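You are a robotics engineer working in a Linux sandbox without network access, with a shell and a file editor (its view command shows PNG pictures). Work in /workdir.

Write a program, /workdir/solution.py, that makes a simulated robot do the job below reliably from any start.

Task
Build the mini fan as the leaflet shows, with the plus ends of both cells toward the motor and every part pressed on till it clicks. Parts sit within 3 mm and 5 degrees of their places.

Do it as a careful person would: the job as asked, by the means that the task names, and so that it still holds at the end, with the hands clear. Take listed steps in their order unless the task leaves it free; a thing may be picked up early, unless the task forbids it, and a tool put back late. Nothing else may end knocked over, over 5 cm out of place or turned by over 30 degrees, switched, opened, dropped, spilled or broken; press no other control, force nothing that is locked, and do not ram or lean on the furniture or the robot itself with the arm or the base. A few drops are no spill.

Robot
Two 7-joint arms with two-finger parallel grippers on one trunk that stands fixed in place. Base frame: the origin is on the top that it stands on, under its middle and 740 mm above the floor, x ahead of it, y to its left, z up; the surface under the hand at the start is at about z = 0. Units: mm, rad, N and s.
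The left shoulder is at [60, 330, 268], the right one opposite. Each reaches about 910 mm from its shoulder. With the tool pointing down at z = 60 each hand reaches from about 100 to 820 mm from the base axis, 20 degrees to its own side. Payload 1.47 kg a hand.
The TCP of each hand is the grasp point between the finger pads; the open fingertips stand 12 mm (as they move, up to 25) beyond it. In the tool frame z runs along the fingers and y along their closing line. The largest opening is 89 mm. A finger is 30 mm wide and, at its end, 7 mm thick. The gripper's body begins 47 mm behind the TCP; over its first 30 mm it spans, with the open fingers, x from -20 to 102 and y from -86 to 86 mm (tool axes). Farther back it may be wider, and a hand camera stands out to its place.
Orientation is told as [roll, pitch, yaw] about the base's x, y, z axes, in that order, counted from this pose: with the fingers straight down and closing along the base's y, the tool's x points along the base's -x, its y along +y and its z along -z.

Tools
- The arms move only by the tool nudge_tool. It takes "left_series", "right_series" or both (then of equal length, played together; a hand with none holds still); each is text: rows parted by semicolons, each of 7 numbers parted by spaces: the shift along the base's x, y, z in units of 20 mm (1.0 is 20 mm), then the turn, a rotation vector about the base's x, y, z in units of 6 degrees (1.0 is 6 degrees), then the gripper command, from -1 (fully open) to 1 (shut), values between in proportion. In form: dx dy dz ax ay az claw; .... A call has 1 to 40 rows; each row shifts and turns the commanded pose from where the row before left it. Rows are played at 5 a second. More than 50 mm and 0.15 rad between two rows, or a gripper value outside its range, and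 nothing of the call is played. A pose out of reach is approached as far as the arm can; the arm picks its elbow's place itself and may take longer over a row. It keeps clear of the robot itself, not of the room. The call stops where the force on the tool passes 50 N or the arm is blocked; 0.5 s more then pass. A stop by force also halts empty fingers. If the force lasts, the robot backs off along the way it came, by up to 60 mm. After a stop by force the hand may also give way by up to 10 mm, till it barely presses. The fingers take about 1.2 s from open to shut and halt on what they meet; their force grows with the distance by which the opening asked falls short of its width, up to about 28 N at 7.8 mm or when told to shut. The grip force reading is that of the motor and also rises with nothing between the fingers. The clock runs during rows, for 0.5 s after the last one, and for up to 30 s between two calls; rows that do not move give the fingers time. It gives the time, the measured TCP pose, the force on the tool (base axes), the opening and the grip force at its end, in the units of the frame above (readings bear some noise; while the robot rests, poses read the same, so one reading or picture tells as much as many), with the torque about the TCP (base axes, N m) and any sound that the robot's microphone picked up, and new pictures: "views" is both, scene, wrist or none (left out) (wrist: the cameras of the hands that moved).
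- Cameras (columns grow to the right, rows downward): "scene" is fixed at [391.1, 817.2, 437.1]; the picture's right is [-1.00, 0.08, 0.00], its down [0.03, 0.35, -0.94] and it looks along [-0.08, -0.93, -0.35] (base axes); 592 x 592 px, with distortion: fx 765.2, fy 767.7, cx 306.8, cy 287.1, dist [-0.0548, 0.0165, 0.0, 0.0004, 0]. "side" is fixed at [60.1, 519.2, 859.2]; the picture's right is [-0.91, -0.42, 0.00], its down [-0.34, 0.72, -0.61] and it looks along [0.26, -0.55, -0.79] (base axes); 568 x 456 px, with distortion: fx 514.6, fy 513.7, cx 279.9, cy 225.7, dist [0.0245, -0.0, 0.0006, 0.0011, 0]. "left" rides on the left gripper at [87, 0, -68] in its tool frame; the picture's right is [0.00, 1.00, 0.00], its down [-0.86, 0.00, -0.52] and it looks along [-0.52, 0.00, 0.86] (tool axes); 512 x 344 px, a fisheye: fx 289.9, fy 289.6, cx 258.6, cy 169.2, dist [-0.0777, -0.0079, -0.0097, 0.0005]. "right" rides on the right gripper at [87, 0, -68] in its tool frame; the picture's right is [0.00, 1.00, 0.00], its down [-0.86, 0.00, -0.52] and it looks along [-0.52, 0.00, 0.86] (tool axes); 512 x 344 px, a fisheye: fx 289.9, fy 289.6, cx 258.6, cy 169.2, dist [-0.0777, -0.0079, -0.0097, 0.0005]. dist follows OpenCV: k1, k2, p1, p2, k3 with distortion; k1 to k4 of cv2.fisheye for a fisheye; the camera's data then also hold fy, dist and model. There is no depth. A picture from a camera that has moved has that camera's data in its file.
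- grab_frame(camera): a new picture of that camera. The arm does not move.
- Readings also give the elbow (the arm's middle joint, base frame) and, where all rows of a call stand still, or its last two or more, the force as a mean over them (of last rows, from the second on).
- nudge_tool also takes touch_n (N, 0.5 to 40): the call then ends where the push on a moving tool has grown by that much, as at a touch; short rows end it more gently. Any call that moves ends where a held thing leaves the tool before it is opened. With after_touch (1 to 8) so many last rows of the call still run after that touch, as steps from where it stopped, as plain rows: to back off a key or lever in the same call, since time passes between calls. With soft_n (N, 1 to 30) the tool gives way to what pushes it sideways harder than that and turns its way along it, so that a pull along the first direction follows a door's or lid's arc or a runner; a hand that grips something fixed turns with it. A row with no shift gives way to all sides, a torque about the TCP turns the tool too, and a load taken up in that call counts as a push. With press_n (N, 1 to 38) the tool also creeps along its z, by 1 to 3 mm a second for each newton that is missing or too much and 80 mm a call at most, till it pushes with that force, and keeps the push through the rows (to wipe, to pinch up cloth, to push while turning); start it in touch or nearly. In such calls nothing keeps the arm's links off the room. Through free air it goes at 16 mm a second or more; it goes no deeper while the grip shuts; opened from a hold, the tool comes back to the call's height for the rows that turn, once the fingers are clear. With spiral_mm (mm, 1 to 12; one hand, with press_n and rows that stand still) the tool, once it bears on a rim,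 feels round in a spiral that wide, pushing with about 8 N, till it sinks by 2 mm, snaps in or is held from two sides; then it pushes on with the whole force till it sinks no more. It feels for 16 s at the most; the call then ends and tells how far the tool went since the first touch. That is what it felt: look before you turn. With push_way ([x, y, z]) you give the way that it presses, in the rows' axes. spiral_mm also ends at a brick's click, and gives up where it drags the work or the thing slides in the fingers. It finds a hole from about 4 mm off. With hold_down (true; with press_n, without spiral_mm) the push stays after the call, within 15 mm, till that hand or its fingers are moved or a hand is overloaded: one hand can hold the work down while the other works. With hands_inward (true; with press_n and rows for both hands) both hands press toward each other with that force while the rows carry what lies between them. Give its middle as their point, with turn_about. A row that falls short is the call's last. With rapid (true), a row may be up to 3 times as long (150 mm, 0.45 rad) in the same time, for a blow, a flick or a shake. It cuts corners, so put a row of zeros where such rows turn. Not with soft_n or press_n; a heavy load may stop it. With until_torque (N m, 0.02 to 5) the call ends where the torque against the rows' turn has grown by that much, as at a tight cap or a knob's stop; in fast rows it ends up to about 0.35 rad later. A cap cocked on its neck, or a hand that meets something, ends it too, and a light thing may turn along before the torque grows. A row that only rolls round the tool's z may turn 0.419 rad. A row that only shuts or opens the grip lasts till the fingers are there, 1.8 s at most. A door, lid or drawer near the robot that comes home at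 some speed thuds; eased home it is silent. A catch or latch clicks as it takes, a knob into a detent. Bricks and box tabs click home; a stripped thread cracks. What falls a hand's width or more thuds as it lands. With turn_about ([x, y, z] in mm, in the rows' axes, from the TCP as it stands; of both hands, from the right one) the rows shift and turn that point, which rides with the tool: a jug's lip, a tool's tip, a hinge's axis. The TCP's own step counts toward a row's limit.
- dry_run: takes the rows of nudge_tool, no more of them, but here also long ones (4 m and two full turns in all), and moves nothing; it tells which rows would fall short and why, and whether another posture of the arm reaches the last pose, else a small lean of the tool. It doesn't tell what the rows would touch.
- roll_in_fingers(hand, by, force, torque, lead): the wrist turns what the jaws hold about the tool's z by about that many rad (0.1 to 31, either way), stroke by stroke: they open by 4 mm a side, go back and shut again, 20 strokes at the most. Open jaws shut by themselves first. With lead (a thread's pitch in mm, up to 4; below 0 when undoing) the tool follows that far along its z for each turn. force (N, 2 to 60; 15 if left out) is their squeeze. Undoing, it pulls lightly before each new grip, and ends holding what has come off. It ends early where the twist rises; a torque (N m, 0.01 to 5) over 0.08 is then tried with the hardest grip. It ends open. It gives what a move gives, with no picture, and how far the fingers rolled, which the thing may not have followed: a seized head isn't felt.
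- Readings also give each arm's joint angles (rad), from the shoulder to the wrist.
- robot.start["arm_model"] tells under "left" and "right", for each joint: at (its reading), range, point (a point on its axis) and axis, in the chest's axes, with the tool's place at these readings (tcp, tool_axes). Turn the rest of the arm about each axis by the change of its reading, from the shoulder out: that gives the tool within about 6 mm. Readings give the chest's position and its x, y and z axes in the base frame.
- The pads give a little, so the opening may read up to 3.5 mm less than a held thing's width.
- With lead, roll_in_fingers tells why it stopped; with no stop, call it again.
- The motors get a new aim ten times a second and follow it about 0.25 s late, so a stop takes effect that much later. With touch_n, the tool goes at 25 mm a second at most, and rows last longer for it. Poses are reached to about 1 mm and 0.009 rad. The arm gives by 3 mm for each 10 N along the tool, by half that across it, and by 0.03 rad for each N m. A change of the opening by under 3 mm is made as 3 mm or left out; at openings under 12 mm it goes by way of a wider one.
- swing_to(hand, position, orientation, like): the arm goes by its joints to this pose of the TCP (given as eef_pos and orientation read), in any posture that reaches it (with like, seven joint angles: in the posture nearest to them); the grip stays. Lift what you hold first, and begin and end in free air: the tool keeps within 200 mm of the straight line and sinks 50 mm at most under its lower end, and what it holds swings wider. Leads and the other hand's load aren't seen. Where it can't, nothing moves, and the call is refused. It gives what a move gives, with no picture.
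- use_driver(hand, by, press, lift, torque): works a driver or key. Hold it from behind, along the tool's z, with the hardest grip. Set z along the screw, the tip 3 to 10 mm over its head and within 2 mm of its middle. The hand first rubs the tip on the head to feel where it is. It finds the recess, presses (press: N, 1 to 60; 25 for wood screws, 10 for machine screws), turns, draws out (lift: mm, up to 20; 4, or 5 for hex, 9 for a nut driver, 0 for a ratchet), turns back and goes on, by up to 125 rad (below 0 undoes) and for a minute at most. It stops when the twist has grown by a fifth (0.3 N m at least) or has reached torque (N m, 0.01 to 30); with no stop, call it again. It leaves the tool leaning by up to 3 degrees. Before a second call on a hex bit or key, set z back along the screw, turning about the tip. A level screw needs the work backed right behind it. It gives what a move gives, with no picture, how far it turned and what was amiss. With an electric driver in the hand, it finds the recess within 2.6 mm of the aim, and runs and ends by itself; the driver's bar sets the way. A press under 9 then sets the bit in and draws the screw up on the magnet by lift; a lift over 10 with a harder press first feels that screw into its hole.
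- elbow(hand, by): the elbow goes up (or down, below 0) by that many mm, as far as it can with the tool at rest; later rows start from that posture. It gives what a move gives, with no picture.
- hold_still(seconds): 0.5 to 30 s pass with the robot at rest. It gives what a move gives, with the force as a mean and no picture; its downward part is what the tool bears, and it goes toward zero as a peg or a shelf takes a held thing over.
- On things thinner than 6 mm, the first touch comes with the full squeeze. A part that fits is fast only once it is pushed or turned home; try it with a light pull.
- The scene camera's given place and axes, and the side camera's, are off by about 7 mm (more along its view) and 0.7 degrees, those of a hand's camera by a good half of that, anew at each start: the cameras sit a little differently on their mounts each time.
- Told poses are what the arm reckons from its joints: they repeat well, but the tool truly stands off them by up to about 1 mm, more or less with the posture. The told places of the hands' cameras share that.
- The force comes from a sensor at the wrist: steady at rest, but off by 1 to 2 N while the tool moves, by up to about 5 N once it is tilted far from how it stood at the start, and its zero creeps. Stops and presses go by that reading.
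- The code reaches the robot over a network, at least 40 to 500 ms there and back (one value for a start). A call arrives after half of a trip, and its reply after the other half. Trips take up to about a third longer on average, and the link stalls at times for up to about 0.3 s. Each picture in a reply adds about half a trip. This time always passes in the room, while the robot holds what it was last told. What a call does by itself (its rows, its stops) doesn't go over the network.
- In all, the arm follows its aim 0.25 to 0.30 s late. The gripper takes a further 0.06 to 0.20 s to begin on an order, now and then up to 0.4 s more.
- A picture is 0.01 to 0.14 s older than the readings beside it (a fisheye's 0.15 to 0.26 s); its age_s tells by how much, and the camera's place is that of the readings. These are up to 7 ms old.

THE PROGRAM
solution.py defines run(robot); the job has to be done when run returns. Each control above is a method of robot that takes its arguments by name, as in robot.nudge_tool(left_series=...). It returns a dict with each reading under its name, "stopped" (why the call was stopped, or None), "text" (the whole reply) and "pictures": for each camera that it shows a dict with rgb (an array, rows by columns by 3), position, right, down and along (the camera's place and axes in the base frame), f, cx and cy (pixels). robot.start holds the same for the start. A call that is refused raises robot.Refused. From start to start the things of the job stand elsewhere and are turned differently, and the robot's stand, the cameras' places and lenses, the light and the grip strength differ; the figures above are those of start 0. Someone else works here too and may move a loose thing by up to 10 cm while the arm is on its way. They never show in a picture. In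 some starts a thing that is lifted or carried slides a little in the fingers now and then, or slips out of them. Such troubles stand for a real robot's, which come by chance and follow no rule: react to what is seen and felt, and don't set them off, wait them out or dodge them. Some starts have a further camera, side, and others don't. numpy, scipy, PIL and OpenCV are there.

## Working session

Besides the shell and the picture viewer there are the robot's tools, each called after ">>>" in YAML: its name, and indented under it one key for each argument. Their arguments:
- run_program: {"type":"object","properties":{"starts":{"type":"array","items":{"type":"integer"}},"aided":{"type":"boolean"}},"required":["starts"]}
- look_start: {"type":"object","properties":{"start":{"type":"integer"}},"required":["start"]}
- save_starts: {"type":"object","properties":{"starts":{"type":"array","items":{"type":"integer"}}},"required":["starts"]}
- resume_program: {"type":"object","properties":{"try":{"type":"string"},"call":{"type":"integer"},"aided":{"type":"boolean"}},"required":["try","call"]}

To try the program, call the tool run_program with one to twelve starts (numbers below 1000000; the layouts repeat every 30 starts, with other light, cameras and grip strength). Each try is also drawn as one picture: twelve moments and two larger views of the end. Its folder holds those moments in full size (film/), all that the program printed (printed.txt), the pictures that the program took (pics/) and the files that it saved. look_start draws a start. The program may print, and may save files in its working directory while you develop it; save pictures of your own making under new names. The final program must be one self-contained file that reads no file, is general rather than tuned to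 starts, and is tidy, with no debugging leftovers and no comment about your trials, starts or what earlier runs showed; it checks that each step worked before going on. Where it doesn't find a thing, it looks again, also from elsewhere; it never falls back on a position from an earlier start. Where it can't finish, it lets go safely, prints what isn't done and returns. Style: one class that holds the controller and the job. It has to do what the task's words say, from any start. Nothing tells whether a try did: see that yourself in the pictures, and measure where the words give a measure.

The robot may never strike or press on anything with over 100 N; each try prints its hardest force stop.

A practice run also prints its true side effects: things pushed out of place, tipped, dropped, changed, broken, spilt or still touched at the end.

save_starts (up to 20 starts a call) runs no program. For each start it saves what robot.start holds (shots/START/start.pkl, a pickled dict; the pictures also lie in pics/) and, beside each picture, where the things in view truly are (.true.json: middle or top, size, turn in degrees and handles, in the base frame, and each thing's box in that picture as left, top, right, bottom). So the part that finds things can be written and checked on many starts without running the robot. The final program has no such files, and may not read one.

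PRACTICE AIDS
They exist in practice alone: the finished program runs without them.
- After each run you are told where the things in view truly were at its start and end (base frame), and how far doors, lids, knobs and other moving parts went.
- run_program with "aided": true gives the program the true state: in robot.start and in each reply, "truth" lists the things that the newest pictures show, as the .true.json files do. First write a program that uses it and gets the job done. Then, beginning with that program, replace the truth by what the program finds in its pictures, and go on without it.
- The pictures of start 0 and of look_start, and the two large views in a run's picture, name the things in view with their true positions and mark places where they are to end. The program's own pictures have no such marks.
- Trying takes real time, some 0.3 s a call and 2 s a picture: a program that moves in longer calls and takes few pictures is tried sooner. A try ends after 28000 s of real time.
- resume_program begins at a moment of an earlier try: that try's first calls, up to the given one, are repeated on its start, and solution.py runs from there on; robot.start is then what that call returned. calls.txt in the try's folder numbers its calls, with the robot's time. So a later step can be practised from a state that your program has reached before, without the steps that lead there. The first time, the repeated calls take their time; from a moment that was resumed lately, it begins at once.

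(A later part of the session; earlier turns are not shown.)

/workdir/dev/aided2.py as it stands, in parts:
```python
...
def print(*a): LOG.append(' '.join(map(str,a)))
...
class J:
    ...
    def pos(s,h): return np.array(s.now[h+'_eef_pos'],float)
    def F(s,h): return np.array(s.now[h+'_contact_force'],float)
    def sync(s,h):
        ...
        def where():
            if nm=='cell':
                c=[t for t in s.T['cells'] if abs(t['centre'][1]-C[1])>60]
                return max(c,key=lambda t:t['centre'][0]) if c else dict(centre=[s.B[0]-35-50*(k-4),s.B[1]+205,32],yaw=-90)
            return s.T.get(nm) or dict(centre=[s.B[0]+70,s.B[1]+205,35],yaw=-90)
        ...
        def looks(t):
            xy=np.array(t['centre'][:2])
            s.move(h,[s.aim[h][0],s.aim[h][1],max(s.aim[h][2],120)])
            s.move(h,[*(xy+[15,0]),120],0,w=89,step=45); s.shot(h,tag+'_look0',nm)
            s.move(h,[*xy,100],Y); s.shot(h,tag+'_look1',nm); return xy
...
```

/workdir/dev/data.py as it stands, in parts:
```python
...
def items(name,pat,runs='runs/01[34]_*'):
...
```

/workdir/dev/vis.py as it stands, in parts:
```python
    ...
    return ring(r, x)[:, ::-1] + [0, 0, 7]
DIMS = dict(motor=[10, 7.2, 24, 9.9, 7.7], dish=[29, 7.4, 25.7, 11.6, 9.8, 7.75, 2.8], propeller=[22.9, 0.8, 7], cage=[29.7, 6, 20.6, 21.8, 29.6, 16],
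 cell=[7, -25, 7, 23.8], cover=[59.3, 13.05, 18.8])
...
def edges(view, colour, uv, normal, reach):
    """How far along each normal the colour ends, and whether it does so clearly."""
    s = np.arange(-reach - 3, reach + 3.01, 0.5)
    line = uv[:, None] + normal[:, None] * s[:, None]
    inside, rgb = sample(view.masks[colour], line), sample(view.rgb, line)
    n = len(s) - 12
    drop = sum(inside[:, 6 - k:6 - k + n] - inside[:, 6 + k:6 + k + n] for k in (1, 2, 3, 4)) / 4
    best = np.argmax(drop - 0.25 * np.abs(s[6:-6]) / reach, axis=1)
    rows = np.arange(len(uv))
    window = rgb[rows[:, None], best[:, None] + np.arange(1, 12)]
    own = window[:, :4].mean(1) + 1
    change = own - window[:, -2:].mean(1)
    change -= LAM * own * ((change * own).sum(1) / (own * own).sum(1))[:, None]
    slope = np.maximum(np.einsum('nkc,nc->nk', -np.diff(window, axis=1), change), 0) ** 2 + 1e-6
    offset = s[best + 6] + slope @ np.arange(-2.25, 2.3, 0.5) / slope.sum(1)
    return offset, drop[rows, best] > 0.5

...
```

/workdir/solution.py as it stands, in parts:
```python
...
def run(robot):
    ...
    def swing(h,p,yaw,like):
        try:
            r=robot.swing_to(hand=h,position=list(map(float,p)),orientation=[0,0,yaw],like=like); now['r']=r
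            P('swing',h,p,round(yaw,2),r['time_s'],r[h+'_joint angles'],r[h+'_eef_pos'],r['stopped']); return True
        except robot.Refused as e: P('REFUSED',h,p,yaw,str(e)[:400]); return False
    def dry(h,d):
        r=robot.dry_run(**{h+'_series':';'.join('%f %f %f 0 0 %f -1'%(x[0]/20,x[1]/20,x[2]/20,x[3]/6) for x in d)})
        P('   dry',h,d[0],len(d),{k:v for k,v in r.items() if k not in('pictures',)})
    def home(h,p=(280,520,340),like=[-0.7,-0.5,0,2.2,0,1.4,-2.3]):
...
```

```bash
cd /workdir; cat > dev/main.py <<'E'
"""Builds the mini fan: motor, dish, propeller, cage, two cells and the cover go onto the stick.

Poses are 4 x 4 matrices in the base frame, in mm.  A hand's pose has its origin at the TCP, z up the
fingers, y along their closing line and x the way its camera looks.  The stick's pose has its origin
on the board under the middle of the cell holder and x toward the motor.  A part's pose has the
stick's axes once the part is home.
"""
import math
import re
from types import SimpleNamespace as Record

import cv2
import numpy as np
from scipy.optimize import least_squares
from scipy.spatial.transform import Rotation

UP = np.array([0.0, 0.0, 1.0])


def frame(position=(0, 0, 0), turn=(0, 0, 0)):
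    pose = np.eye(4)
    pose[:3, :3], pose[:3, 3] = Rotation.from_rotvec(turn).as_matrix(), position
    return pose


def spin(angle):
    return frame(turn=angle * UP)


def placed(pose, points):
    return np.asarray(points, float) @ pose[:3, :3].T + pose[:3, 3]


def wrap(angle):
    return (angle + math.pi) % math.tau - math.pi


def heading(pose):
    return math.atan2(pose[1, 0], pose[0, 0])


def tilt(pose):
    return math.acos(min(pose[2, 2], 1))


def shortest_turn(start, end):
    """The rotation vector that takes one unit vector to another."""
    axis = np.cross(start, end)
    return axis * math.atan2(np.linalg.norm(axis), start @ end) / max(np.linalg.norm(axis), 1e-9)


def rings(*levels, flats=99):
    """Points on level circles, each given as (radius, height), cut off by two flats."""
    angle = np.linspace(0, math.tau, 48, endpoint=False)
    return np.vstack([np.c_[r * np.cos(angle), np.clip(r * np.sin(angle), -flats, flats), np.full(48, z)]
                      for r, z in levels])


def corners(x, y, *heights):
    return np.array([[i * x, j * y, z] for z in heights for i, j in ((1, 1), (-1, 1), (-1, -1), (1, -1))], float)


# The parts, in the leaflet's order.
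#   shapes: convex pieces of one colour, seen as a solid's outline, a flat face or a flat hole
#   blob: height, length and breadth of the first shape seen from above
#   rests: heights of the origin when the part lies level;  free: the axis that it is round about
#   width, hold: the opening and the TCP's height over the origin when it is held
#   seat: its place on the stick;  entry: how far above that it first touches
#   guided: below this height it keeps its way by itself
#   top, thumb: the height and the opening at which the fingertips press it home
CELL = dict(shapes=[("solid", "blue", rings((7, -25), (7, 14))[:, ::-1]),
                    ("solid", "grey", rings((7, 14), (7, 23.8))[:, ::-1])],
            blob=(7, 42, 15), rests=[7], free=0, width=14, hold=21.5, entry=14, guided=6, top=7, thumb=0)
PARTS = [
    Record(name="motor", seat=(115.5, -8, 3),
           shapes=[("face", "grey", rings((10, 24), flats=7.2)),
                   ("solid", "warm", rings((9.9, 0), (9.9, 3), flats=7.7))],
           blob=(24, 20, 15), rests=[0], free=None, width=15, hold=42, entry=13, guided=5, top=24.6, thumb=8),
    Record(name="dish", seat=(115.5, -8, 16),
           shapes=[("solid", "pink", rings((29, 0), (29, 7.4), (25.7, 11.6))),
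                   ("hole", "pink", corners(9.8, 7.75, 2.8))],
           blob=(6, 60, 58), rests=[0], free=None, width=58, hold=23.7, entry=12, guided=5, top=12, thumb=48),
    Record(name="propeller", seat=(115.5, -8, 30),
           shapes=[("solid", "teal", rings((22.9, 0.8), (22.9, 7)))],
           blob=(12, 47, 45), rests=[0, 10], free=2, width=46, hold=25, entry=7, guided=3.3, top=11, thumb=0),
    Record(name="cage", seat=(115.5, -8, 24),
           shapes=[("solid", "warm", rings((29.7, 0), (29.7, 6), (29.6, 16), (20.6, 21.8)))],
           blob=(10, 64, 60), rests=[0], free=2, width=59, hold=23.5, entry=5, guided=2.8, top=22, thumb=0),
    Record(name="first cell", seat=(28, 0, 19), **CELL),
    Record(name="second cell", seat=(-28, 0, 19), **CELL),
    Record(name="cover", seat=(0, 0, 9.5),
           shapes=[("solid", "warm", corners(59.3, 13.05, 0, 18.8))],
           blob=(10, 122, 31), rests=[0], free=None, width=26, hold=31, entry=16, guided=3.3, top=20, thumb=0),
]
SIGNS = np.array([[x, 0, 11.5] for x in (38.2, 17.87, -17.87, -38.2)])  # + and - in the cell holder
STICK = Record(middle=34, length=225, breadth=42, height=26, head=46)  # with its cradle; head: the finished guard
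BOARD_THICKNESS = 25
FULL_OPENING = 88.7
MAP = np.stack(np.meshgrid(np.arange(20., 580), np.arange(-520., 520), indexing="ij"), -1)  # 1 mm a cell

# How far a fit may move a part, along and about its own axes.
LEVEL = (3, 3, 0.05, 0.002, 0.002, 0.1)
LOOSE = (10, 10, 10, 0.4, 0.4, 0.4)
HELD = (3, 2, 3, 0.04, 0.15, 0.06)


class FanBuilder:
    def __init__(self, robot):
        self.robot = robot
        self.reading = robot.start
        self.arms = [Record(name=name, side=side, shoulder=np.array([60.0, 330 * side]), claw=-1, parked=False,
                            mount=np.zeros(6), floor=BOARD_THICKNESS, stick=None)
                     for name, side in (("left", 1), ("right", -1))]
        self.arm = self.arms[0]
        self.sounds = []
        self.done = []
        self.held = None
        self.board = None
        self.wide_view = None
        self.near_views = []

    # ------------------------------------------------------------------ moving

    def read(self, name):
        return np.array(self.reading[f"{self.arm.name}_{name}"], float)

    @property
    def pose(self):
        return frame(self.read("eef_pos"), Rotation.from_euler("xyz", self.read("orientation")).as_rotvec())

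    def note(self, reply):
        self.reading = reply
        for line in reply["text"].splitlines():
            if line.startswith("heard"):
                self.sounds += re.findall("snap|pop", line)

    def clicked(self):
        return self.sounds.count("snap") > self.sounds.count("pop")

    @staticmethod
    def fingertip(opening):
        """How far the fingertips stand beyond the TCP."""
        return math.sqrt(55 ** 2 - (opening / 2 - 8.9) ** 2) - 30

    def bearing(self, point):
        """The way from the shoulder to a point, counted toward the other arm."""
        x, y = point[:2] - self.arm.shoulder
        return math.atan2(-self.arm.side * y, x)

    def wrist(self, pose):
        """The last joint's angle at this pose, with the elbow straight up."""
        return wrap(self.bearing(pose[:3, 3]) - math.pi + self.arm.side * heading(pose))

    def rows(self, start, end, step=30, turn_step=0.13):
        """Rows for a straight way between two poses, turning the way round that the wrist allows."""
        turn = wrap(heading(end) - heading(start))
        if abs(turn) > 0.3:
            drift = self.bearing(end[:3, 3]) - self.bearing(start[:3, 3])
            wrist = self.read("joint angles")[6] + drift + self.arm.side * turn
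            if abs(wrist) > math.pi:
                turn -= self.arm.side * math.copysign(math.tau, wrist)
        lean, last = (Rotation.from_matrix((spin(-heading(p)) @ p)[:3, :3]).as_rotvec() for p in (start, end))
        shift = end[:3, 3] - start[:3, 3]
        count = 1 + int(max(np.linalg.norm(shift) / step, (abs(turn) + np.linalg.norm(last - lean)) / turn_step))
        t = np.linspace(0, 1, count + 1)[:, None]
        way = Rotation.from_rotvec((heading(start) + t * turn) * UP) * Rotation.from_rotvec(lean + t * (last - lean))
        return [np.r_[shift / count, turn] for turn in (way[1:] * way[:-1].inv()).as_rotvec()]

    def series(self, rows):
        units = np.array([20] * 3 + [math.radians(6)] * 3)
        text = ";".join(" ".join(f"{value:.5f}" for value in (*(row / units), self.arm.claw)) for row in rows)
        return {f"{self.arm.name}_series": text}

    def play(self, rows, **options):
        """Plays rows; False if they were stopped."""
        for first in range(0, len(rows), 40):
            self.note(self.robot.nudge_tool(**self.series(rows[first:first + 40]), **options))
            if self.reading["stopped"]:
                return False
        return True

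    def shift(self, by):
        return self.play([np.r_[by, 0, 0, 0]])

    def move(self, target, step=30, **options):
        """Goes straight to a pose and comes to rest; False if a touch or the loss of the load cut it short."""
        for _ in range(2):
            if self.play(self.rows(self.pose, target, step) + [np.zeros(6)] * 2, **options):
                return True
            if options or self.held:
                return False
        raise RuntimeError(f"the {self.arm.name} arm is blocked")

    def land(self, target, **options):
        """As move, and takes out what error is left."""
        if not self.move(target, step=10, **options):
            return False
        for _ in range(2):
            error = target[:3, 3] - self.pose[:3, 3]
            if np.abs(error).max() < 0.5 or np.linalg.norm(error) > 4:
                break
            self.shift(error)
        return np.linalg.norm(target[:3, 3] - self.pose[:3, 3]) < 4

    def rise(self, height, step=20):
        """Goes straight up until the TCP is at least this far over the board."""
        lack = self.arm.floor + height - self.pose[2, 3]
        return lack < 1 or self.move(frame(lack * UP) @ self.pose, step)

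    def grip(self, opening):
        self.arm.claw = max(1 - 2 * opening / FULL_OPENING, -1)
        self.shift(np.zeros(3))

    def in_reach(self, *poses):
        rows = [row for start, end in zip((self.pose, *poses), poses) for row in self.rows(start, end, 60, 0.6)]
        return "fall short" not in self.robot.dry_run(**self.series(rows))["text"]

    def swing(self, target):
        """Takes the empty hand to an upright pose high over the board, with the elbow straight up."""
        self.rise(135)
        position = target[:3, 3]
        stretch = np.linalg.norm(position[:2] - self.arm.shoulder)
        like = [self.bearing(position), (stretch - 450) / 280, 0, 2.3, 0, 1.1, self.wrist(target)]
        try:
            self.note(self.robot.swing_to(hand=self.arm.name, position=position.tolist(),
                                          orientation=[0, 0, heading(target)], like=like))
        except self.robot.Refused:
            self.move(target)

    def stand(self, xy, height, yaw):
        """An upright pose over a place, kept clear of the arm's own column."""
        out = np.asarray(xy[:2], float) - self.arm.shoulder
        out *= max(1, 235 / np.linalg.norm(out))
        return frame([*(self.arm.shoulder + out), self.arm.floor + height], yaw * UP)

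    def park(self):
        """Goes up, clear of the leaflet, and out to the side."""
        if self.arm.parked:
            return
        self.rise(110)
        high = self.pose
        high[0, 3], high[2, 3] = min(high[0, 3], 400), max(high[2, 3], 345)
        self.move(high, step=45)
        self.swing(frame([280, 520 * self.arm.side, 340], self.arm.side * math.pi / 2 * UP))
        self.arm.parked = True

    def use(self, arm):
        if arm is not self.arm:
            self.park()
        self.arm = arm
        if arm.parked:
            arm.parked = False
            self.overview()

    # ------------------------------------------------------------------ seeing

    def look(self):
        self.note(self.robot.hold_still(seconds=0.5))
        self.note(self.robot.grab_frame(camera=self.arm.name))
        return self.view_of(self.reading["pictures"][self.arm.name])

    def view_of(self, picture):
        """A picture with its camera and its colours, which are balanced on the green of the board."""
        rgb = picture["rgb"].astype(np.float32)
        soft = cv2.GaussianBlur(rgb, (0, 0), 0.8) + 8
        red, blue = np.log(soft[..., 0] / soft[..., 1]), np.log(soft[..., 2] / soft[..., 1])
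        green = (red < -0.2) & (blue < -0.15) & (soft[..., 1] > 60)
        light = soft.max(2) / 165
        if green.mean() > 0.02:
            red -= np.median(red[green]) + 0.45
            blue -= np.median(blue[green]) + 0.52
            light *= 165 / np.median(soft[..., 1][green])
        tint, hue = np.hypot(red, blue), np.degrees(np.arctan2(blue, red))

        def sector(low, high, least):
            return (hue > low) & (hue < high) & (tint > least)

        masks = dict(board=sector(-143, -120, 0.25), teal=sector(-180, -144, 0.3), pink=sector(5, 50, 0.25),
                     warm=sector(-100, -25, 0.45) & (light > 0.28), blue=sector(95, 170, 0.25),
                     grey=(tint < 0.17) & (light > 0.42))
        told = np.eye(4)
        told[:3] = np.c_[picture["right"], picture["down"], picture["along"], picture["position"]]
        return Record(rgb=rgb, masks={name: mask.astype(np.float32) for name, mask in masks.items()},
                      told=told, arm=self.arm, hand=self.pose, dist=picture["dist"],
                      f=np.array([picture["f"], picture["fy"]]), centre=np.array([picture["cx"], picture["cy"]]))

    @staticmethod
    def camera(view):
        return view.told @ frame(view.arm.mount[:3], view.arm.mount[3:])

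    def project(self, view, points):
        seen = placed(np.linalg.inv(self.camera(view)), points)
        radius = np.maximum(np.hypot(seen[..., 0], seen[..., 1]), 1e-9)
        angle = np.arctan2(radius, seen[..., 2])
        bent = np.where(angle < 1.05, angle * np.polyval([*view.dist[::-1], 1], angle ** 2), 9)
        return view.centre + view.f * seen[..., :2] * (bent / radius)[..., None]

    @staticmethod
    def sample(image, pixels):
        return cv2.remap(image, pixels.astype(np.float32), None, cv2.INTER_LINEAR)

    def plan(self, view, image, height):
        """An image of a view laid out on the map, for things at this height over the board."""
        points = np.dstack([MAP, np.full(MAP.shape[:2], view.arm.floor + height)])
        return self.sample(image, self.project(view, points))

    @staticmethod
    def blobs(mask):
        """Middle, length, breadth and heading of each patch on the map."""
        for contour in cv2.findContours(mask.astype(np.uint8), cv2.RETR_EXTERNAL, cv2.CHAIN_APPROX_SIMPLE)[0]:
            box = cv2.boxPoints(cv2.minAreaRect(contour))[:, ::-1] + MAP[0, 0]
            short, long = sorted((box[1] - box[0], box[2] - box[1]), key=np.linalg.norm)
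            yield Record(xy=box.mean(0), length=np.linalg.norm(long) + 1, breadth=np.linalg.norm(short) + 1,
                         yaw=math.atan2(long[1], long[0]))

    @staticmethod
    def on_map(image, points):
        cell = np.clip(np.rint(np.asarray(points)[..., :2] - MAP[0, 0]), 0, np.array(image.shape) - 1).astype(int)
        return image[cell[..., 0], cell[..., 1]]

    def clearance(self, views):
        """For each place on the map, how far the bare board reaches round it."""
        bare = np.any([self.plan(view, view.masks["board"], 0) > 0.5 for view in views], 0).astype(np.uint8)
        return cv2.distanceTransform(cv2.medianBlur(bare, 3), cv2.DIST_L2, 3)

    def free_spot(self, views, near, radius):
        cost = np.linalg.norm(MAP - near[:2], axis=2) + 50 * np.maximum(radius - self.clearance(views), 0)
        cost += 5 * np.maximum(np.abs(np.linalg.norm(MAP - self.arm.shoulder, axis=2) - 420) - 170, 0)
        return MAP[np.unravel_index(cost.argmin(), cost.shape)]

    def overview(self, number=0):
        x, y, yaw = ((270, 60, 0), (270, 220, 0), (300, -80, 0), (330, 60, math.pi))[number]
        self.swing(frame([x, y * self.arm.side, 300], yaw * UP))
        self.grip(FULL_OPENING)
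        self.wide_view = self.look()

    # ------------------------------------------------------------------ the stick and the cameras

    def sight_stick(self, view):
        """The stick's rough pose: the long thing on the board, with its white switch toward the motor."""
        bare = (self.plan(view, view.masks["board"], 0) > 0.5).astype(np.uint8)
        contours = cv2.findContours(bare, cv2.RETR_EXTERNAL, cv2.CHAIN_APPROX_SIMPLE)[0]
        if not contours:
            return None
        self.board = cv2.fillConvexPoly(np.zeros_like(bare), cv2.convexHull(max(contours, key=cv2.contourArea)), 1)
        things = cv2.erode(self.board, np.ones((9, 9))) & (self.plan(view, view.masks["board"], 8) < 0.5)
        white = cv2.blur(self.plan(view, view.masks["grey"] * view.rgb.mean(2), 14), (9, 9))
        for blob in self.blobs(cv2.morphologyEx(things, cv2.MORPH_OPEN, np.ones((5, 5)))):
            if abs(blob.length - STICK.length) < 30 and abs(blob.breadth - STICK.breadth) < 20:
                poses = [frame([*blob.xy, self.arm.floor], yaw * UP) @ frame([-STICK.middle, 0, 0])
                         for yaw in (blob.yaw, blob.yaw + math.pi)]
                switch = [[x, y, 0] for x in range(67, 88, 2) for y in (-4, 0, 4)]
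                return max(poses, key=lambda pose: self.on_map(white, placed(pose, switch)).max())
        return None

    def signs(self, view, reach):
        """The signs of the cell holder that a view shows, as (view, sign, pixel), sought this far round."""
        signs = SIGNS[2 * sum(part.free == 0 for part in self.done):]
        if not len(signs):
            return []
        scale = 3
        half = np.array([reach + 48, reach + 12]) * scale
        cells = np.stack(np.indices(2 * half + 1), -1)

        def pixels(cells):
            points = np.concatenate([(cells - half) / scale, np.full_like(cells[..., :1], SIGNS[0, 2], float)], -1)
            return self.project(view, placed(self.arm.stick, points))

        image = self.sample(view.rgb.mean(2), pixels(cells))
        disc = cv2.getStructuringElement(cv2.MORPH_ELLIPSE, (6 * scale + 1,) * 2)
        spots = cv2.morphologyEx(cv2.GaussianBlur(image, (0, 0), 1), cv2.MORPH_TOPHAT, disc)
        spots = cv2.GaussianBlur(spots, (0, 0), 1.3 * scale) - cv2.GaussianBlur(spots, (0, 0), 3 * scale)
        spots = cv2.dilate(np.sqrt(np.maximum(spots, 0)), np.ones((5, 5)))
        n, matches = reach * scale, []
        for angle in np.radians(np.linspace(-reach, reach, 11) / 4):
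            pattern = np.rint(placed(spin(angle), signs)[:, :2] * scale).astype(int) + half
            score = sum(spots[i - n:i + n + 1, j - n:j + n + 1] for i, j in pattern)
            matches.append((score.max(), pattern + np.unravel_index(score.argmax(), score.shape) - n))
        found = []
        for sign, middle in zip(signs, max(matches, key=lambda match: match[0])[1]):
            for _ in range(4):
                distance = np.linalg.norm(cells - middle, axis=2) / scale
                inner, rim = distance <= 4, (distance > 4) & (distance < 5.2)
                slope = np.dstack([cells - middle, np.ones(image.shape)])
                rest = image - slope @ np.linalg.lstsq(slope[rim], image[rim], rcond=None)[0]
                peak = rest[inner].max()
                weight = np.maximum(rest[inner] - 0.3 * peak, 1e-9)
                middle = weight @ cells[inner] / weight.sum()
            if peak > max(20, 6 * rest[rim].std()):
                found.append((view, sign, pixels(middle)))
        return found

    def adjust(self, signs, stick_play, mount_play):
        """Moves the stick, and the camera on its mount, until the signs lie where they were seen."""
        arm, stick, mount = self.arm, self.arm.stick, self.arm.mount
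        play = np.r_[stick_play * np.array([1, 1, 0.01]), mount_play * np.array([1, 1, 1.5, 0.002, 0.002, 0.002])]

        def errors(change):
            x, y, yaw, *rest = change * play
            arm.stick, arm.mount = stick @ frame([x, y, 0], yaw * UP), mount + rest
            misses = [self.project(view, placed(arm.stick, sign)) - pixel for view, sign, pixel in signs]
            return np.r_[np.ravel(misses) / 0.3, change]

        misses = errors(least_squares(errors, np.zeros(9), loss="soft_l1").x)[:-9] * 0.3
        return np.linalg.norm(misses.reshape(-1, 2), axis=1)

    def feel_board(self, xy):
        """Takes the board's height from a touch with the fingertips."""
        opening, yaw = 30, self.arm.side * math.pi / 2
        self.swing(self.stand(xy, 135, yaw))
        self.grip(opening)
        self.move(self.stand(xy, self.fingertip(opening) + 30, yaw))
        self.move(self.stand(xy, self.fingertip(opening) + 6, yaw), step=4, touch_n=5)
        self.shift(2 * UP)
        idle = self.read("contact_force")
        for _ in range(25):
            self.shift(-1.2 * UP)
            if self.read("contact_force")[2] - idle[2] > 3:
                self.arm.floor = self.pose[2, 3] - self.fingertip(opening)
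                self.rise(90)
                self.grip(FULL_OPENING)
                return
        raise RuntimeError("the board was not felt")

    def calibrate(self):
        """Finds the board's height, the stick and the camera's place on the hand."""
        arm = self.arm
        for number in range(4):
            if number:
                self.overview(number)
            arm.stick = self.sight_stick(self.wide_view)
            if arm.stick is None:
                continue
            beside = placed(arm.stick, [-40 * arm.side, 70, 0])
            self.feel_board(self.free_spot([self.wide_view], beside, 35))
            arm.stick[2, 3] = arm.floor
            signs = []
            for turn, ahead, height in ((90, 40, 95), (180, 55, 90), (180, 15, 47), (90, 20, 47),
                                        (0, 15, 47), (0, 55, 90)):
                pose = arm.stick @ spin(math.pi / 2 + arm.side * math.radians(turn)) @ frame([ahead, 0, height])
                self.move(pose, step=45)
                signs += self.signs(self.look(), 18 if len(signs) < 7 else 8)
                if signs:
                    stick, arm.mount = arm.stick, np.zeros(6)
                    misses = self.adjust(signs, 20, 4)
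            if signs and np.sum(misses < 1) >= 15:
                self.adjust([sign for sign, miss in zip(signs, misses) if miss < 1.5], 20, 4)
                return
            arm.mount = np.zeros(6)
        raise RuntimeError("the stick was not found")

    def inspect(self, part):
        """Looks at the stick near a part's seat, and follows it where it has shifted in its cradle."""
        self.rise(100)
        self.grip(FULL_OPENING)
        self.move(self.stand(placed(self.arm.stick, [0.55 * part.seat[0], 0, 0]), 105, self.arm.side * math.pi / 2))
        view, before = self.look(), self.arm.stick
        signs = self.signs(view, 3)
        if len(signs) > 1 and self.adjust(signs, 0.6, 0).max() > 1.5:
            self.arm.stick = before
        return view

    # ------------------------------------------------------------------ finding parts

    def outline(self, view, shapes, pose):
        """For each shape: its colour, points on its visible edge, their pixels and their outward directions."""
        local = np.linalg.inv(self.camera(view)) @ pose

        def straight(points):
            seen = placed(local, points)
            return (seen[:, :2] / np.maximum(seen[:, 2:], 1) * view.f).astype(np.float32)

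        whole = cv2.convexHull(straight(np.vstack([points for _, _, points in shapes])))
        for kind, colour, points in shapes:
            if kind != "solid" and local[:3, 2] @ local[:3, 3] > 0:
                continue
            hull = cv2.convexHull(straight(points), returnPoints=False)[:, 0]
            loop = points[np.r_[hull, hull[0]]]
            run = np.r_[0, np.cumsum(np.linalg.norm(np.diff(straight(loop), axis=0), axis=1))]
            at = np.linspace(0, run[-1], int(np.clip(run[-1] / 3, 24, 120)), endpoint=False)
            edge, onward = (np.stack([np.interp(s, run, values) for values in loop.T], 1) for s in (at, at + 0.1))
            pixels = self.project(view, placed(pose, edge))
            along = self.project(view, placed(pose, onward)) - pixels
            outward = along[:, ::-1] * [1, -1] / np.maximum(np.linalg.norm(along, axis=1), 1e-9)[:, None]
            keep = ((pixels > 5) & (pixels < np.array(view.rgb.shape[1::-1]) - 6)).all(1)
            if kind == "solid":
                keep &= [cv2.pointPolygonTest(whole, point, True) < 0.7 for point in straight(edge).tolist()]
            if keep.any():
                yield (kind, colour), edge[keep], pixels[keep], outward[keep] * (-1 if kind == "hole" else 1)

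    def edges(self, view, colour, pixels, outward, reach):
        """How many pixels outward of each point its colour ends, and whether it does so clearly."""
        steps = np.arange(-reach - 3, reach + 3.1, 0.5)
        lines = pixels[:, None] + outward[:, None] * steps[:, None]
        inside, n = self.sample(view.masks[colour], lines), len(steps) - 12
        drop = sum(inside[:, 6 - k:6 - k + n] - inside[:, 6 + k:6 + k + n] for k in (1, 2, 3, 4)) / 4
        best, each = np.argmax(drop - 0.25 * np.abs(steps[6:-6]) / reach, axis=1), np.arange(len(pixels))
        across = self.sample(view.rgb, lines)[each[:, None], best[:, None] + np.arange(1, 12)]
        own = across[:, :4].mean(1) + 1
        change = own - across[:, -2:].mean(1)
        change -= 0.93 * own * ((change * own).sum(1) / (own * own).sum(1))[:, None]  # shading is no edge
        slope = np.maximum(np.einsum("nkc,nc->nk", -np.diff(across, axis=1), change), 0) ** 2 + 1e-6
        return steps[best + 6] + slope @ np.arange(-2.25, 2.3, 0.5) / slope.sum(1), drop[each, best] > 0.5

    def fit(self, part, views, start, spread, reaches=(7, 5, 3, 3)):
        """The pose near a start at which a part's outline lies on the edges, and the share of it that does."""
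        spread, change = np.array(spread, float), np.zeros(6)
        if part.free is not None:
            spread[3 + part.free] = 0.001
        prior, probes = np.diag(spread ** -2), np.array([0.1] * 3 + [0.002] * 3)

        def moved(by):
            return start @ frame(by[:3], by[3:])

        for reach in reaches:
            found, nearby = [], [moved(change + probe) for probe in np.diag(probes)]
            for view in views:
                for (kind, colour), edge, pixels, outward in self.outline(view, part.shapes, moved(change)):
                    shifts = self.project(view, np.stack([placed(pose, edge) for pose in nearby])) - pixels
                    found.append(((shifts * outward).sum(2).T / probes, np.full(len(edge), kind + colour),
                                  *self.edges(view, colour, pixels, outward, reach)))
            if not found:
                return start, 0
            slopes, shape, offset, clear = map(np.concatenate, zip(*found))
            miss = offset
            for _ in range(6):
                weighted = slopes.T * (clear * 4 / (reach ** 2 + 25 * miss ** 2))
                step = np.linalg.solve(weighted @ slopes + prior, weighted @ offset - prior @ change)
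                miss = offset - slopes @ step
            change += step
        good = clear & (np.abs(miss) < 1.4)
        return moved(change), sum(good[shape == name].mean() for name in set(shape)) / len(part.shapes)

    def seat(self, part):
        return self.arm.stick @ frame(part.seat)

    def surface(self, xy):
        """The height of the board, or of the table beside it."""
        return self.arm.floor - (0 if self.on_map(self.board, xy) else BOARD_THICKNESS)

    def sight(self, part, view):
        """Patches in a view that may be the part, the likeliest first."""
        height, length, breadth = part.blob
        colour = part.shapes[0][1]
        mask = self.plan(view, view.masks[colour], height) > 0.5
        mask[np.flatnonzero(self.board.any(1)).max() + 5:] = False  # the leaflet's pictures stand behind the board
        if colour == "grey":
            mask &= cv2.dilate(self.plan(view, view.masks["blue"], height), np.ones((25, 25))) < 0.5
        taken = [self.seat(other)[:2, 3] for other in self.done if other.shapes is part.shapes]
        for bay in taken:
            mask &= np.abs((MAP - bay) @ self.arm.stick[:2, :2] / [29, 11]).max(2) > 1
        blobs = list(self.blobs(cv2.morphologyEx(mask.astype(np.uint8), cv2.MORPH_OPEN, np.ones((2, 2)))))
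        for blob in blobs:
            blob.misfit = abs(math.log(blob.length / length)) + abs(math.log(blob.breadth / breadth))
        blobs = [blob for blob in blobs if blob.misfit < 0.95]
        return sorted(blobs, key=lambda blob: blob.misfit + self.over_stick(blob.xy)
                      + 2 * (self.surface(blob.xy) < self.arm.floor))

    def over_stick(self, xy):
        x, y = (xy - self.arm.stick[:2, 3]) @ self.arm.stick[:2, :2]
        return abs(x - STICK.middle) < STICK.length / 2 and abs(y) < STICK.breadth / 2 + 5

    def locate(self, part, views, blob):
        """A part's pose from the patch that shows it, or None where its outline does not fit."""
        floor, ahead = self.surface(blob.xy), heading(self.arm.stick)
        base = frame([*blob.xy, floor + part.rests[-1]])
        if part.free == 2:
            starts = [spin(ahead)] + [spin(ahead + k * math.pi / 2) @ frame(turn=[0.45, 0, 0]) for k in range(4)]
        elif part.free == 0:
            starts = [spin(yaw) @ frame([5.5, 0, 0]) for yaw in (blob.yaw, blob.yaw + math.pi)]
        elif blob.length > 2 * blob.breadth:
            starts = [spin(blob.yaw)]
        else:
            starts = [spin(ahead + k * math.pi / 6) for k in range(6)]
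        pose, share = max((self.fit(part, views, base @ start, LOOSE, (20, 14, 10, 7, 5, 3, 3)) for start in starts),
                          key=lambda result: result[1])
        if share < 0.6:
            return None
        if part.free == 2:
            pose = frame(pose[:3, 3], shortest_turn(UP, pose[:3, 2])) @ spin(ahead)
        elif part.free == 0:
            pose = frame(pose[:3, 3], heading(pose) * UP) @ frame(turn=[0, -math.asin(pose[2, 0]), 0])
        elif math.cos(heading(pose) - ahead) < 0:
            pose = pose @ spin(math.pi)
        for rest in part.rests:
            if tilt(pose) < 0.08 and abs(pose[2, 3] - floor - rest) < 2.5:
                level = self.fit(part, views, frame([*pose[:2, 3], floor + rest], heading(pose) * UP), LEVEL)
                if level[1] > share - 0.15:
                    return level[0]
        return pose

    def survey(self, part, xy):
        """Looks closely at a place from two sides; the part's pose, or None."""
        yaw = self.arm.side * math.pi / 2
        ahead = 55 * spin(yaw)[:2, 0]
        self.swing(self.stand(xy + ahead, 120, yaw))
        above = self.look()
        blobs = [blob for blob in self.sight(part, above) if np.linalg.norm(blob.xy - xy) < 30]
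        if not blobs:
            return None
        self.move(self.stand(blobs[0].xy, 75, yaw))
        self.near_views = [above, self.look()]
        return self.locate(part, self.near_views, blobs[0])

    def find(self, part, again):
        """Finds a part with the hand that is nearer to it; looks over the board anew where it must."""
        for number in (None, 0, 0, 1, 2, 3)[again:]:
            if number is not None:
                self.overview(number)
            for blob in self.sight(part, self.wide_view)[:1 if number is None else 3]:
                arm = min(self.arms, key=lambda arm: np.linalg.norm(blob.xy - arm.shoulder) - 80 * (arm is self.arm))
                if arm is not self.arm:
                    self.use(arm)
                    self.swing(self.stand(arm.stick[:2, 3], 135, arm.side * math.pi / 2))
                    self.inspect(part)
                pose = self.survey(part, blob.xy)
                if pose is not None:
                    return pose
        raise RuntimeError(f"the {part.name} was not found")

    # ------------------------------------------------------------------ taking and fitting parts

    def finger_points(self, opening):
        """The corners and sides of both fingertips, in the hand's frame."""
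        return np.array([[x, side * (opening / 2 + y), -self.fingertip(opening)]
                         for x in (-15, -7, 0, 7, 15) for y in (0, 8) for side in (1, -1)])

    def grasps(self, part, pose):
        """Hand poses that take a part, with their openings, the best first."""
        room, nominal = self.clearance(self.near_views), self.arm.side * math.pi / 2
        out = np.r_[pose[:2, 3] - self.arm.shoulder, 0]
        outward = np.cross(UP, out) / np.linalg.norm(out)
        lean = max(185 - np.linalg.norm(out), 0) / 230
        is_round = part.shapes[0][0] == "solid" and part.blob[1] < 1.2 * part.blob[2]
        options = []
        for turn in range(0, 360, 15 if is_round else 180):
            for gap in (20, 9):
                for extra in (0, 0.08, 0.17):
                    opening = min(part.width + gap, FULL_OPENING)
                    pinch = pose @ frame((part.hold - self.fingertip(part.width) + 3) * UP, math.radians(turn) * UP)
                    hand = frame(pinch[:3, 3], outward * (lean + extra)) @ frame(-pinch[:3, 3]) @ pinch
                    hand = hand @ frame((self.fingertip(part.width) - 3) * UP)
                    low = placed(hand, self.finger_points(part.width + 4))[:, 2].min() - self.surface(pose[:2, 3])
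                    hand = frame(max(1 - low, 0) * UP) @ hand
                    tips = placed(hand, self.finger_points(opening))
                    cost = 10 * np.mean(self.on_map(room, tips) < 1) * (part.free != 0) + 0.5 * (gap < 20)
                    cost += 30 * extra + 20 * abs(hand[2, 1]) + 2 * max(1 - low, 0)
                    cost += 0.5 * abs(wrap(heading(hand) - nominal)) + 20 * max(abs(self.wrist(hand)) - 2.7, 0)
                    if part.free != 2:
                        cost += 2 * abs(math.sin(math.radians(turn)))
                    options.append((cost, hand, opening))
        return [option[1:] for option in sorted(options, key=lambda option: option[0])]

    def holding(self):
        """Whether the part is still between the fingers."""
        if self.held and self.read("opening") < self.held.part.width - 5:
            self.held = None
        return self.held is not None

    def let_go(self):
        self.held = None
        self.grip(min(self.read("opening") + 14, FULL_OPENING))
        self.move(self.pose @ frame(25 * UP), step=12)

    def pick(self, part, pose):
        """Takes hold of a part and notes how it lies in the hand; False if that failed."""
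        for hand, opening in self.grasps(part, pose)[:40]:
            above = hand @ frame(45 * UP)
            if self.in_reach(above, hand):
                break
        else:
            raise RuntimeError(f"the {part.name} is out of reach")
        self.arm.claw = 1 - 2 * opening / FULL_OPENING
        self.move(above)
        level = tilt(pose) < 0.02 and tilt(hand) < 0.02
        if not self.land(hand, touch_n=6):
            return False
        seen, share = self.fit(part, [self.look()], pose, LEVEL if level else HELD)
        if share < 0.4 or np.linalg.norm(seen[:3, 3] - pose[:3, 3]) > 3:
            return False
        self.grip(0)
        view = self.look()
        if abs(self.read("opening") - part.width) > 3:
            self.let_go()
            return False
        pose = self.fit(part, [view], seen, LEVEL if level else HELD)[0]
        inward = np.linalg.inv(view.hand)
        self.held = Record(part=part, pose=inward @ pose, look=inward @ self.fit(part, [view], pose, HELD)[0])
        return True

    def check_hold(self):
        """Looks at the held part and follows it where it has slid in the fingers."""
        held, view = self.held, self.look()
        before = view.hand @ held.look
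        now, share = self.fit(held.part, [view], before, HELD, (24, 16, 10, 7, 5, 3, 3))
        points = held.part.shapes[0][2]
        shift = self.project(view, placed(now, points)) - self.project(view, placed(before, points))
        if share > 0.4 and np.linalg.norm(shift, axis=1).max() > 2.2:
            look = np.linalg.inv(view.hand) @ now
            held.pose, held.look = look @ np.linalg.inv(held.look) @ held.pose, look

    def hand_for(self, place):
        """The hand's pose at which the held part is at a place; a round part turns as suits the hand."""
        part, pose = self.held.part, self.held.pose
        if part.free is not None:
            flip = pose[0, 0] < 0 if part.free == 0 else place[1, 0] * self.arm.side < 0
            plain = spin(math.pi * flip)
            turn = shortest_turn(plain[:3, part.free], pose[:3, part.free])
            pose = frame(pose[:3, 3], turn) @ plain
        return place @ np.linalg.inv(pose)

    def carry(self, hand):
        """Lifts the held part over all that is on its way and takes it above a hand pose."""
        start, end, socket = self.pose[:2, 3], hand[:2, 3], self.seat(PARTS[0])[:2, 3]
        passes_head = np.linalg.norm(np.linspace(start, end, 50) - socket, axis=1).min() < 100
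        clear = 9 + (min(STICK.head, 34 + 3 * len(self.done)) if passes_head and self.done else STICK.height)
        body = placed(self.held.pose, np.vstack([points for _, _, points in self.held.part.shapes]))
        body = np.vstack([body, self.finger_points(self.held.part.width)])
        height = clear - min((body @ pose[2, :3]).min() for pose in (self.pose, hand))
        above = hand.copy()
        above[2, 3] = max(self.arm.floor + height, self.pose[2, 3])
        return self.rise(height, step=15) and self.holding() and self.move(above, step=25) and self.holding()

    def push(self, home, most, guided):
        """Feels its way straight down to a pose, giving way sideways, until the part clicks or will not go.

        Ends with the push taken off, and tells how far above the pose it ended.
        """
        idle, aim = self.read("contact_force"), self.pose[:3, 3]
        outward = (aim[:2] - self.arm.shoulder) / np.linalg.norm(aim[:2] - self.arm.shoulder)
        touched, load, height = False, 0, math.inf
        for _ in range(45):
            force, off = self.read("contact_force") - idle, self.pose[:3, 3] - home[:3, 3]
            height = off[2]
            if self.clicked() and height < 1.5 or force[2] > (most if height < guided else 12) or height < -4:
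                break
            if self.held and not self.holding():
                break
            touching = np.linalg.norm(force) > 1.2
            touched |= touching
            sideways = 0.12 * force[:2] if touching else -0.5 * off[:2] * (not touched)
            bearing = force[2] if force[2] > 1 else 0
            sideways, load = sideways - 0.23 * (bearing - load) * outward, bearing  # the arm bends outward under load
            step = np.r_[sideways, -2 if not touched else -1 if force[2] < 5 else -1.5]
            aim = aim + step
            if not self.shift(step):
                aim = self.pose[:3, 3]
        self.shift(self.pose[:3, 3] - aim)
        return height

    def set_down(self):
        """Stands the held part on a bare spot of the board and lets go."""
        part = self.held.part
        spot = self.free_spot(self.near_views, self.pose[:3, 3], part.blob[1] / 2 + 25)
        hand = self.hand_for(frame([*spot, self.arm.floor + part.rests[0]], heading(self.arm.stick) * UP))
        if self.carry(hand) and self.move(frame(6 * UP) @ hand, step=5, touch_n=5):
            self.move(frame(-3 * UP) @ hand, step=1, touch_n=3)
        self.let_go()

    def awkward(self, hand):
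        """Whether the fingers would be in the way at the seat with the hand so."""
        return tilt(hand) > 0.2 or abs((np.linalg.inv(self.arm.stick) @ hand)[1, 0]) > 0.55

    def insert(self, part):
        """Takes the held part to its seat and pushes it in; True if it was left there."""
        if not self.awkward(self.hand_for(self.seat(part))):
            for along, across in ((0, 0), (0, 0), (1.3, 0), (-1.3, 0), (0, 1.3), (0, -1.3), (2.6, 0), (-2.6, 0)):
                place = self.seat(part) @ frame([along, across, 0])
                if not self.carry(self.hand_for(place)):
                    break
                self.check_hold()
                home = self.hand_for(place)
                if not self.holding() or self.awkward(home):
                    break
                self.land(frame((part.entry + 2.5) * UP) @ home, touch_n=6)
                height = self.push(home, 22, part.guided)
                if not self.holding():
                    break
                if self.clicked() or height < part.guided:
                    self.let_go()
                    return True
        if self.holding():
            self.set_down()
        return False

    def press(self, part):
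        """Presses a part that sits in its seat home with the fingertips."""
        home = self.seat(part) @ frame((part.top + self.fingertip(part.thumb)) * UP)
        home = frame(home[:3, 3], self.arm.side * math.pi / 2 * UP)
        self.grip(part.thumb)
        self.move(frame(35 * UP) @ home)
        self.land(frame((part.guided + 4) * UP) @ home, touch_n=6)
        self.push(home, 28, part.guided + 1)
        self.move(frame(25 * UP) @ self.pose, step=12)

    def sits(self, part, pose, above):
        """Whether a part is at its seat, or at most this far above it."""
        off = np.linalg.inv(self.seat(part)) @ pose
        axis = 0 if part.free == 0 else 2
        return (np.hypot(*off[:2, 3]) < 2.5 and -3 < off[2, 3] < above and off[axis, axis] > math.cos(0.03 * above + 0.02)
                and (part.free is not None or abs(off[1, 0]) < 0.1))

    def build_in(self, part):
        """Fits one part, starting over whenever it is lost or will not go in."""
        self.sounds = []
        for attempt in range(7):
            pose = self.find(part, again=attempt > 0)
            if not self.sits(part, pose, part.guided + 1) and not (self.pick(part, pose) and self.insert(part)):
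                self.held = None
                self.rise(90)
                continue
            for pressed in (False, True, True):
                if pressed or not self.clicked():
                    self.press(part)
                pose, share = self.fit(part, [self.inspect(part)], self.seat(part), (1, 1, 2, 0.05, 0.05, 0.05))
                if self.clicked() and share > 0.3 and self.sits(part, pose, 2.2):
                    self.done.append(part)
                    return
        raise RuntimeError(f"the {part.name} did not click home")

    # ------------------------------------------------------------------ the job

    def run(self):
        try:
            for self.arm in self.arms:
                self.park()
            for arm in self.arms:
                self.use(arm)
                self.calibrate()
            for part in PARTS:
                self.build_in(part)
            print("The fan is built: all seven parts clicked home.")
        except (RuntimeError, self.robot.Refused) as trouble:
            print(f"Stopped: {trouble}. Not fitted:", ", ".join(part.name for part in PARTS[len(self.done):]))
        try:
            if self.holding():
                self.set_down()
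            self.park()
        except (RuntimeError, self.robot.Refused) as trouble:
            print(f"The hand could not be parked: {trouble}.")


def run(robot):
    FanBuilder(robot).run()
E
cat > dev/wrap.py <<'E'


# ======== development harness (not part of the final program) ========
import pickle, traceback, sys, time
_LOG = open('log.txt', 'w'); _PICS = []; _B = []
def L(*a):
    t = _B[0].reading.get('time_s') if _B else ''
    print(t, *a, file=_LOG, flush=True)
def _fmt(x):
    if isinstance(x, np.ndarray) and x.shape == (4, 4):
        return 'P(%.1f,%.1f,%.1f|%.1f,%.1f,%.1f)' % (*x[:3, 3], *Rotation.from_matrix(x[:3, :3]).as_euler('xyz', degrees=True))
    if isinstance(x, np.ndarray): return str(x.round(2).tolist()) if x.size < 30 else 'arr'
    if isinstance(x, (float, np.floating)): return '%.2f' % x
    if isinstance(x, Record): return getattr(x, 'name', None) or ('blob' + str(x.xy.round().tolist()) + '%.0fx%.0f' % (x.length, x.breadth) if hasattr(x, 'xy') else 'view')
    if isinstance(x, (list, tuple)): return '[' + ','.join(map(_fmt, x[:6])) + ']'
    return str(x)
class _Proxy:
    def __init__(s, r): s.r = r; s.start = r.start; s.Refused = r.Refused
    def __getattr__(s, n):
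        def f(**k):
            try: rep = getattr(s.r, n)(**k)
            except s.r.Refused as e: L('REFUSED', n, str(e)[:300]); raise
            for l in rep['text'].split('\n'):
                if l.startswith('heard') or 'stopped' in l or 'out of reach' in l or 'fall short' in l: L('   !!', n, l[:260])
            if n == 'swing_to': L('   swing', k['hand'], _B[0].reading[k['hand'] + '_joint angles'], '->', rep[k['hand'] + '_joint angles'], rep[k['hand'] + '_eef_pos'])
            if n == 'grab_frame':
                b = _B[0]; tag = '%d_%s' % (len(b.done), sys._getframe(2).f_code.co_name)
                _PICS.append(dict(tag=tag, hand=k['camera'], pic=rep['pictures'][k['camera']], truth=rep.get('truth'), mount=b.arm.mount.copy(), floor=b.arm.floor, stick=b.arm.stick,
                                  state={a: v for a, v in rep.items() if a not in ('pictures', 'truth')}))
                nm = PARTS[min(len(b.done), 6)].name.split()[-1]
                L('   pic', len(_PICS) - 1, tag, [(t['centre'], t['yaw'], t['tilt'], t['foot_top_z'][0]) for t in rep.get('truth') or [] if nm in t['name']])
            if n == 'nudge_tool' and sys._getframe(3).f_code.co_name == 'push':
                fr = sys._getframe(3).f_locals; h = _B[0].arm.name
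                off = np.array(rep[h + '_eef_pos']) - fr['home'][:3, 3]; F = np.array(rep[h + '_contact_force']) - fr['idle']
                _STEPS.append('%.1f:%.0f' % (off[2], F[2]) + ('(%.1f,%.1f|%.0f,%.0f)' % (*off[:2], *F[:2]) if np.linalg.norm(F) > 1.5 else ''))
            return rep
        return f
_STEPS = []
def _trace(name, extra=None):
    g = getattr(FanBuilder, name)
    def f(self, *a, **k):
        r = g(self, *a, **k)
        if name != 'fit' or sys._getframe(1).f_code.co_name != '<genexpr>':
            L(name, ' '.join(map(_fmt, a)) if name != 'adjust' else len(a[0]), '=>', _fmt(r), extra(self) if extra else '')
        return r
    setattr(FanBuilder, name, f)
def _steps(s):
    t = ' '.join(_STEPS); _STEPS.clear(); return t
for _n in ('sight_stick', 'sight', 'locate', 'fit', 'insert', 'set_down', 'press', 'build_in', 'sits'): _trace(_n)
_trace('push', _steps)
_trace('adjust', lambda s: _fmt(s.arm.stick) + ' ' + str(np.r_[s.arm.mount[:3], np.degrees(s.arm.mount[3:])].round(2).tolist()))
_trace('feel_board', lambda s: '%.2f' % s.arm.floor)
for _n in ('pick', 'check_hold'): _trace(_n, lambda s: _fmt(s.held.pose) + ' ' + _fmt(s.pose) + ' w%.1f' % s.read('opening') if s.held else 'EMPTY')
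def run(robot):
    b = FanBuilder(_Proxy(robot)); _B.append(b)
    try: TEST(b) if 'TEST' in globals() else b.run()
    except Exception: L(traceback.format_exc()); print('CRASH', traceback.format_exc()[-600:])
    finally:
        L('END done', len(b.done)); pickle.dump(_PICS, open('data.pkl', 'wb'))
E
cat > dev/mk.sh <<'E'
#!/bin/sh
cd /workdir; cat dev/main.py dev/wrap.py "$@" > solution.py; python -m py_compile solution.py && wc -l solution.py
E
chmod +x dev/mk.sh
cat > t.py <<'E'
import sys,pickle,glob,re,time; sys.path.insert(0,'dev')
from main import *
import main
np.set_printoptions(suppress=True,linewidth=200)
CAL=pickle.load(open('cal.pkl','rb'))
for f in sorted(glob.glob('runs/01[34]_*/data.pkl')):
    D=pickle.load(open(f,'rb')); b=FanBuilder(Record(start=None)); 
    def V(d):
        b.arm=b.arms[d['hand']=='right']; b.reading=d['state']; return b.view_of(d['pic'])
    for a in b.arms:
        c=CAL.get((f,a.name),CAL[f,'right'])[1]; a.stick=frame([c[0],c[1],c[2]-11.5],[0,0,c[3]-math.pi/2]); a.floor=c[2]-11.5
    for d in D:
        if d['tag'].startswith('over_') and d['hand']=='right':
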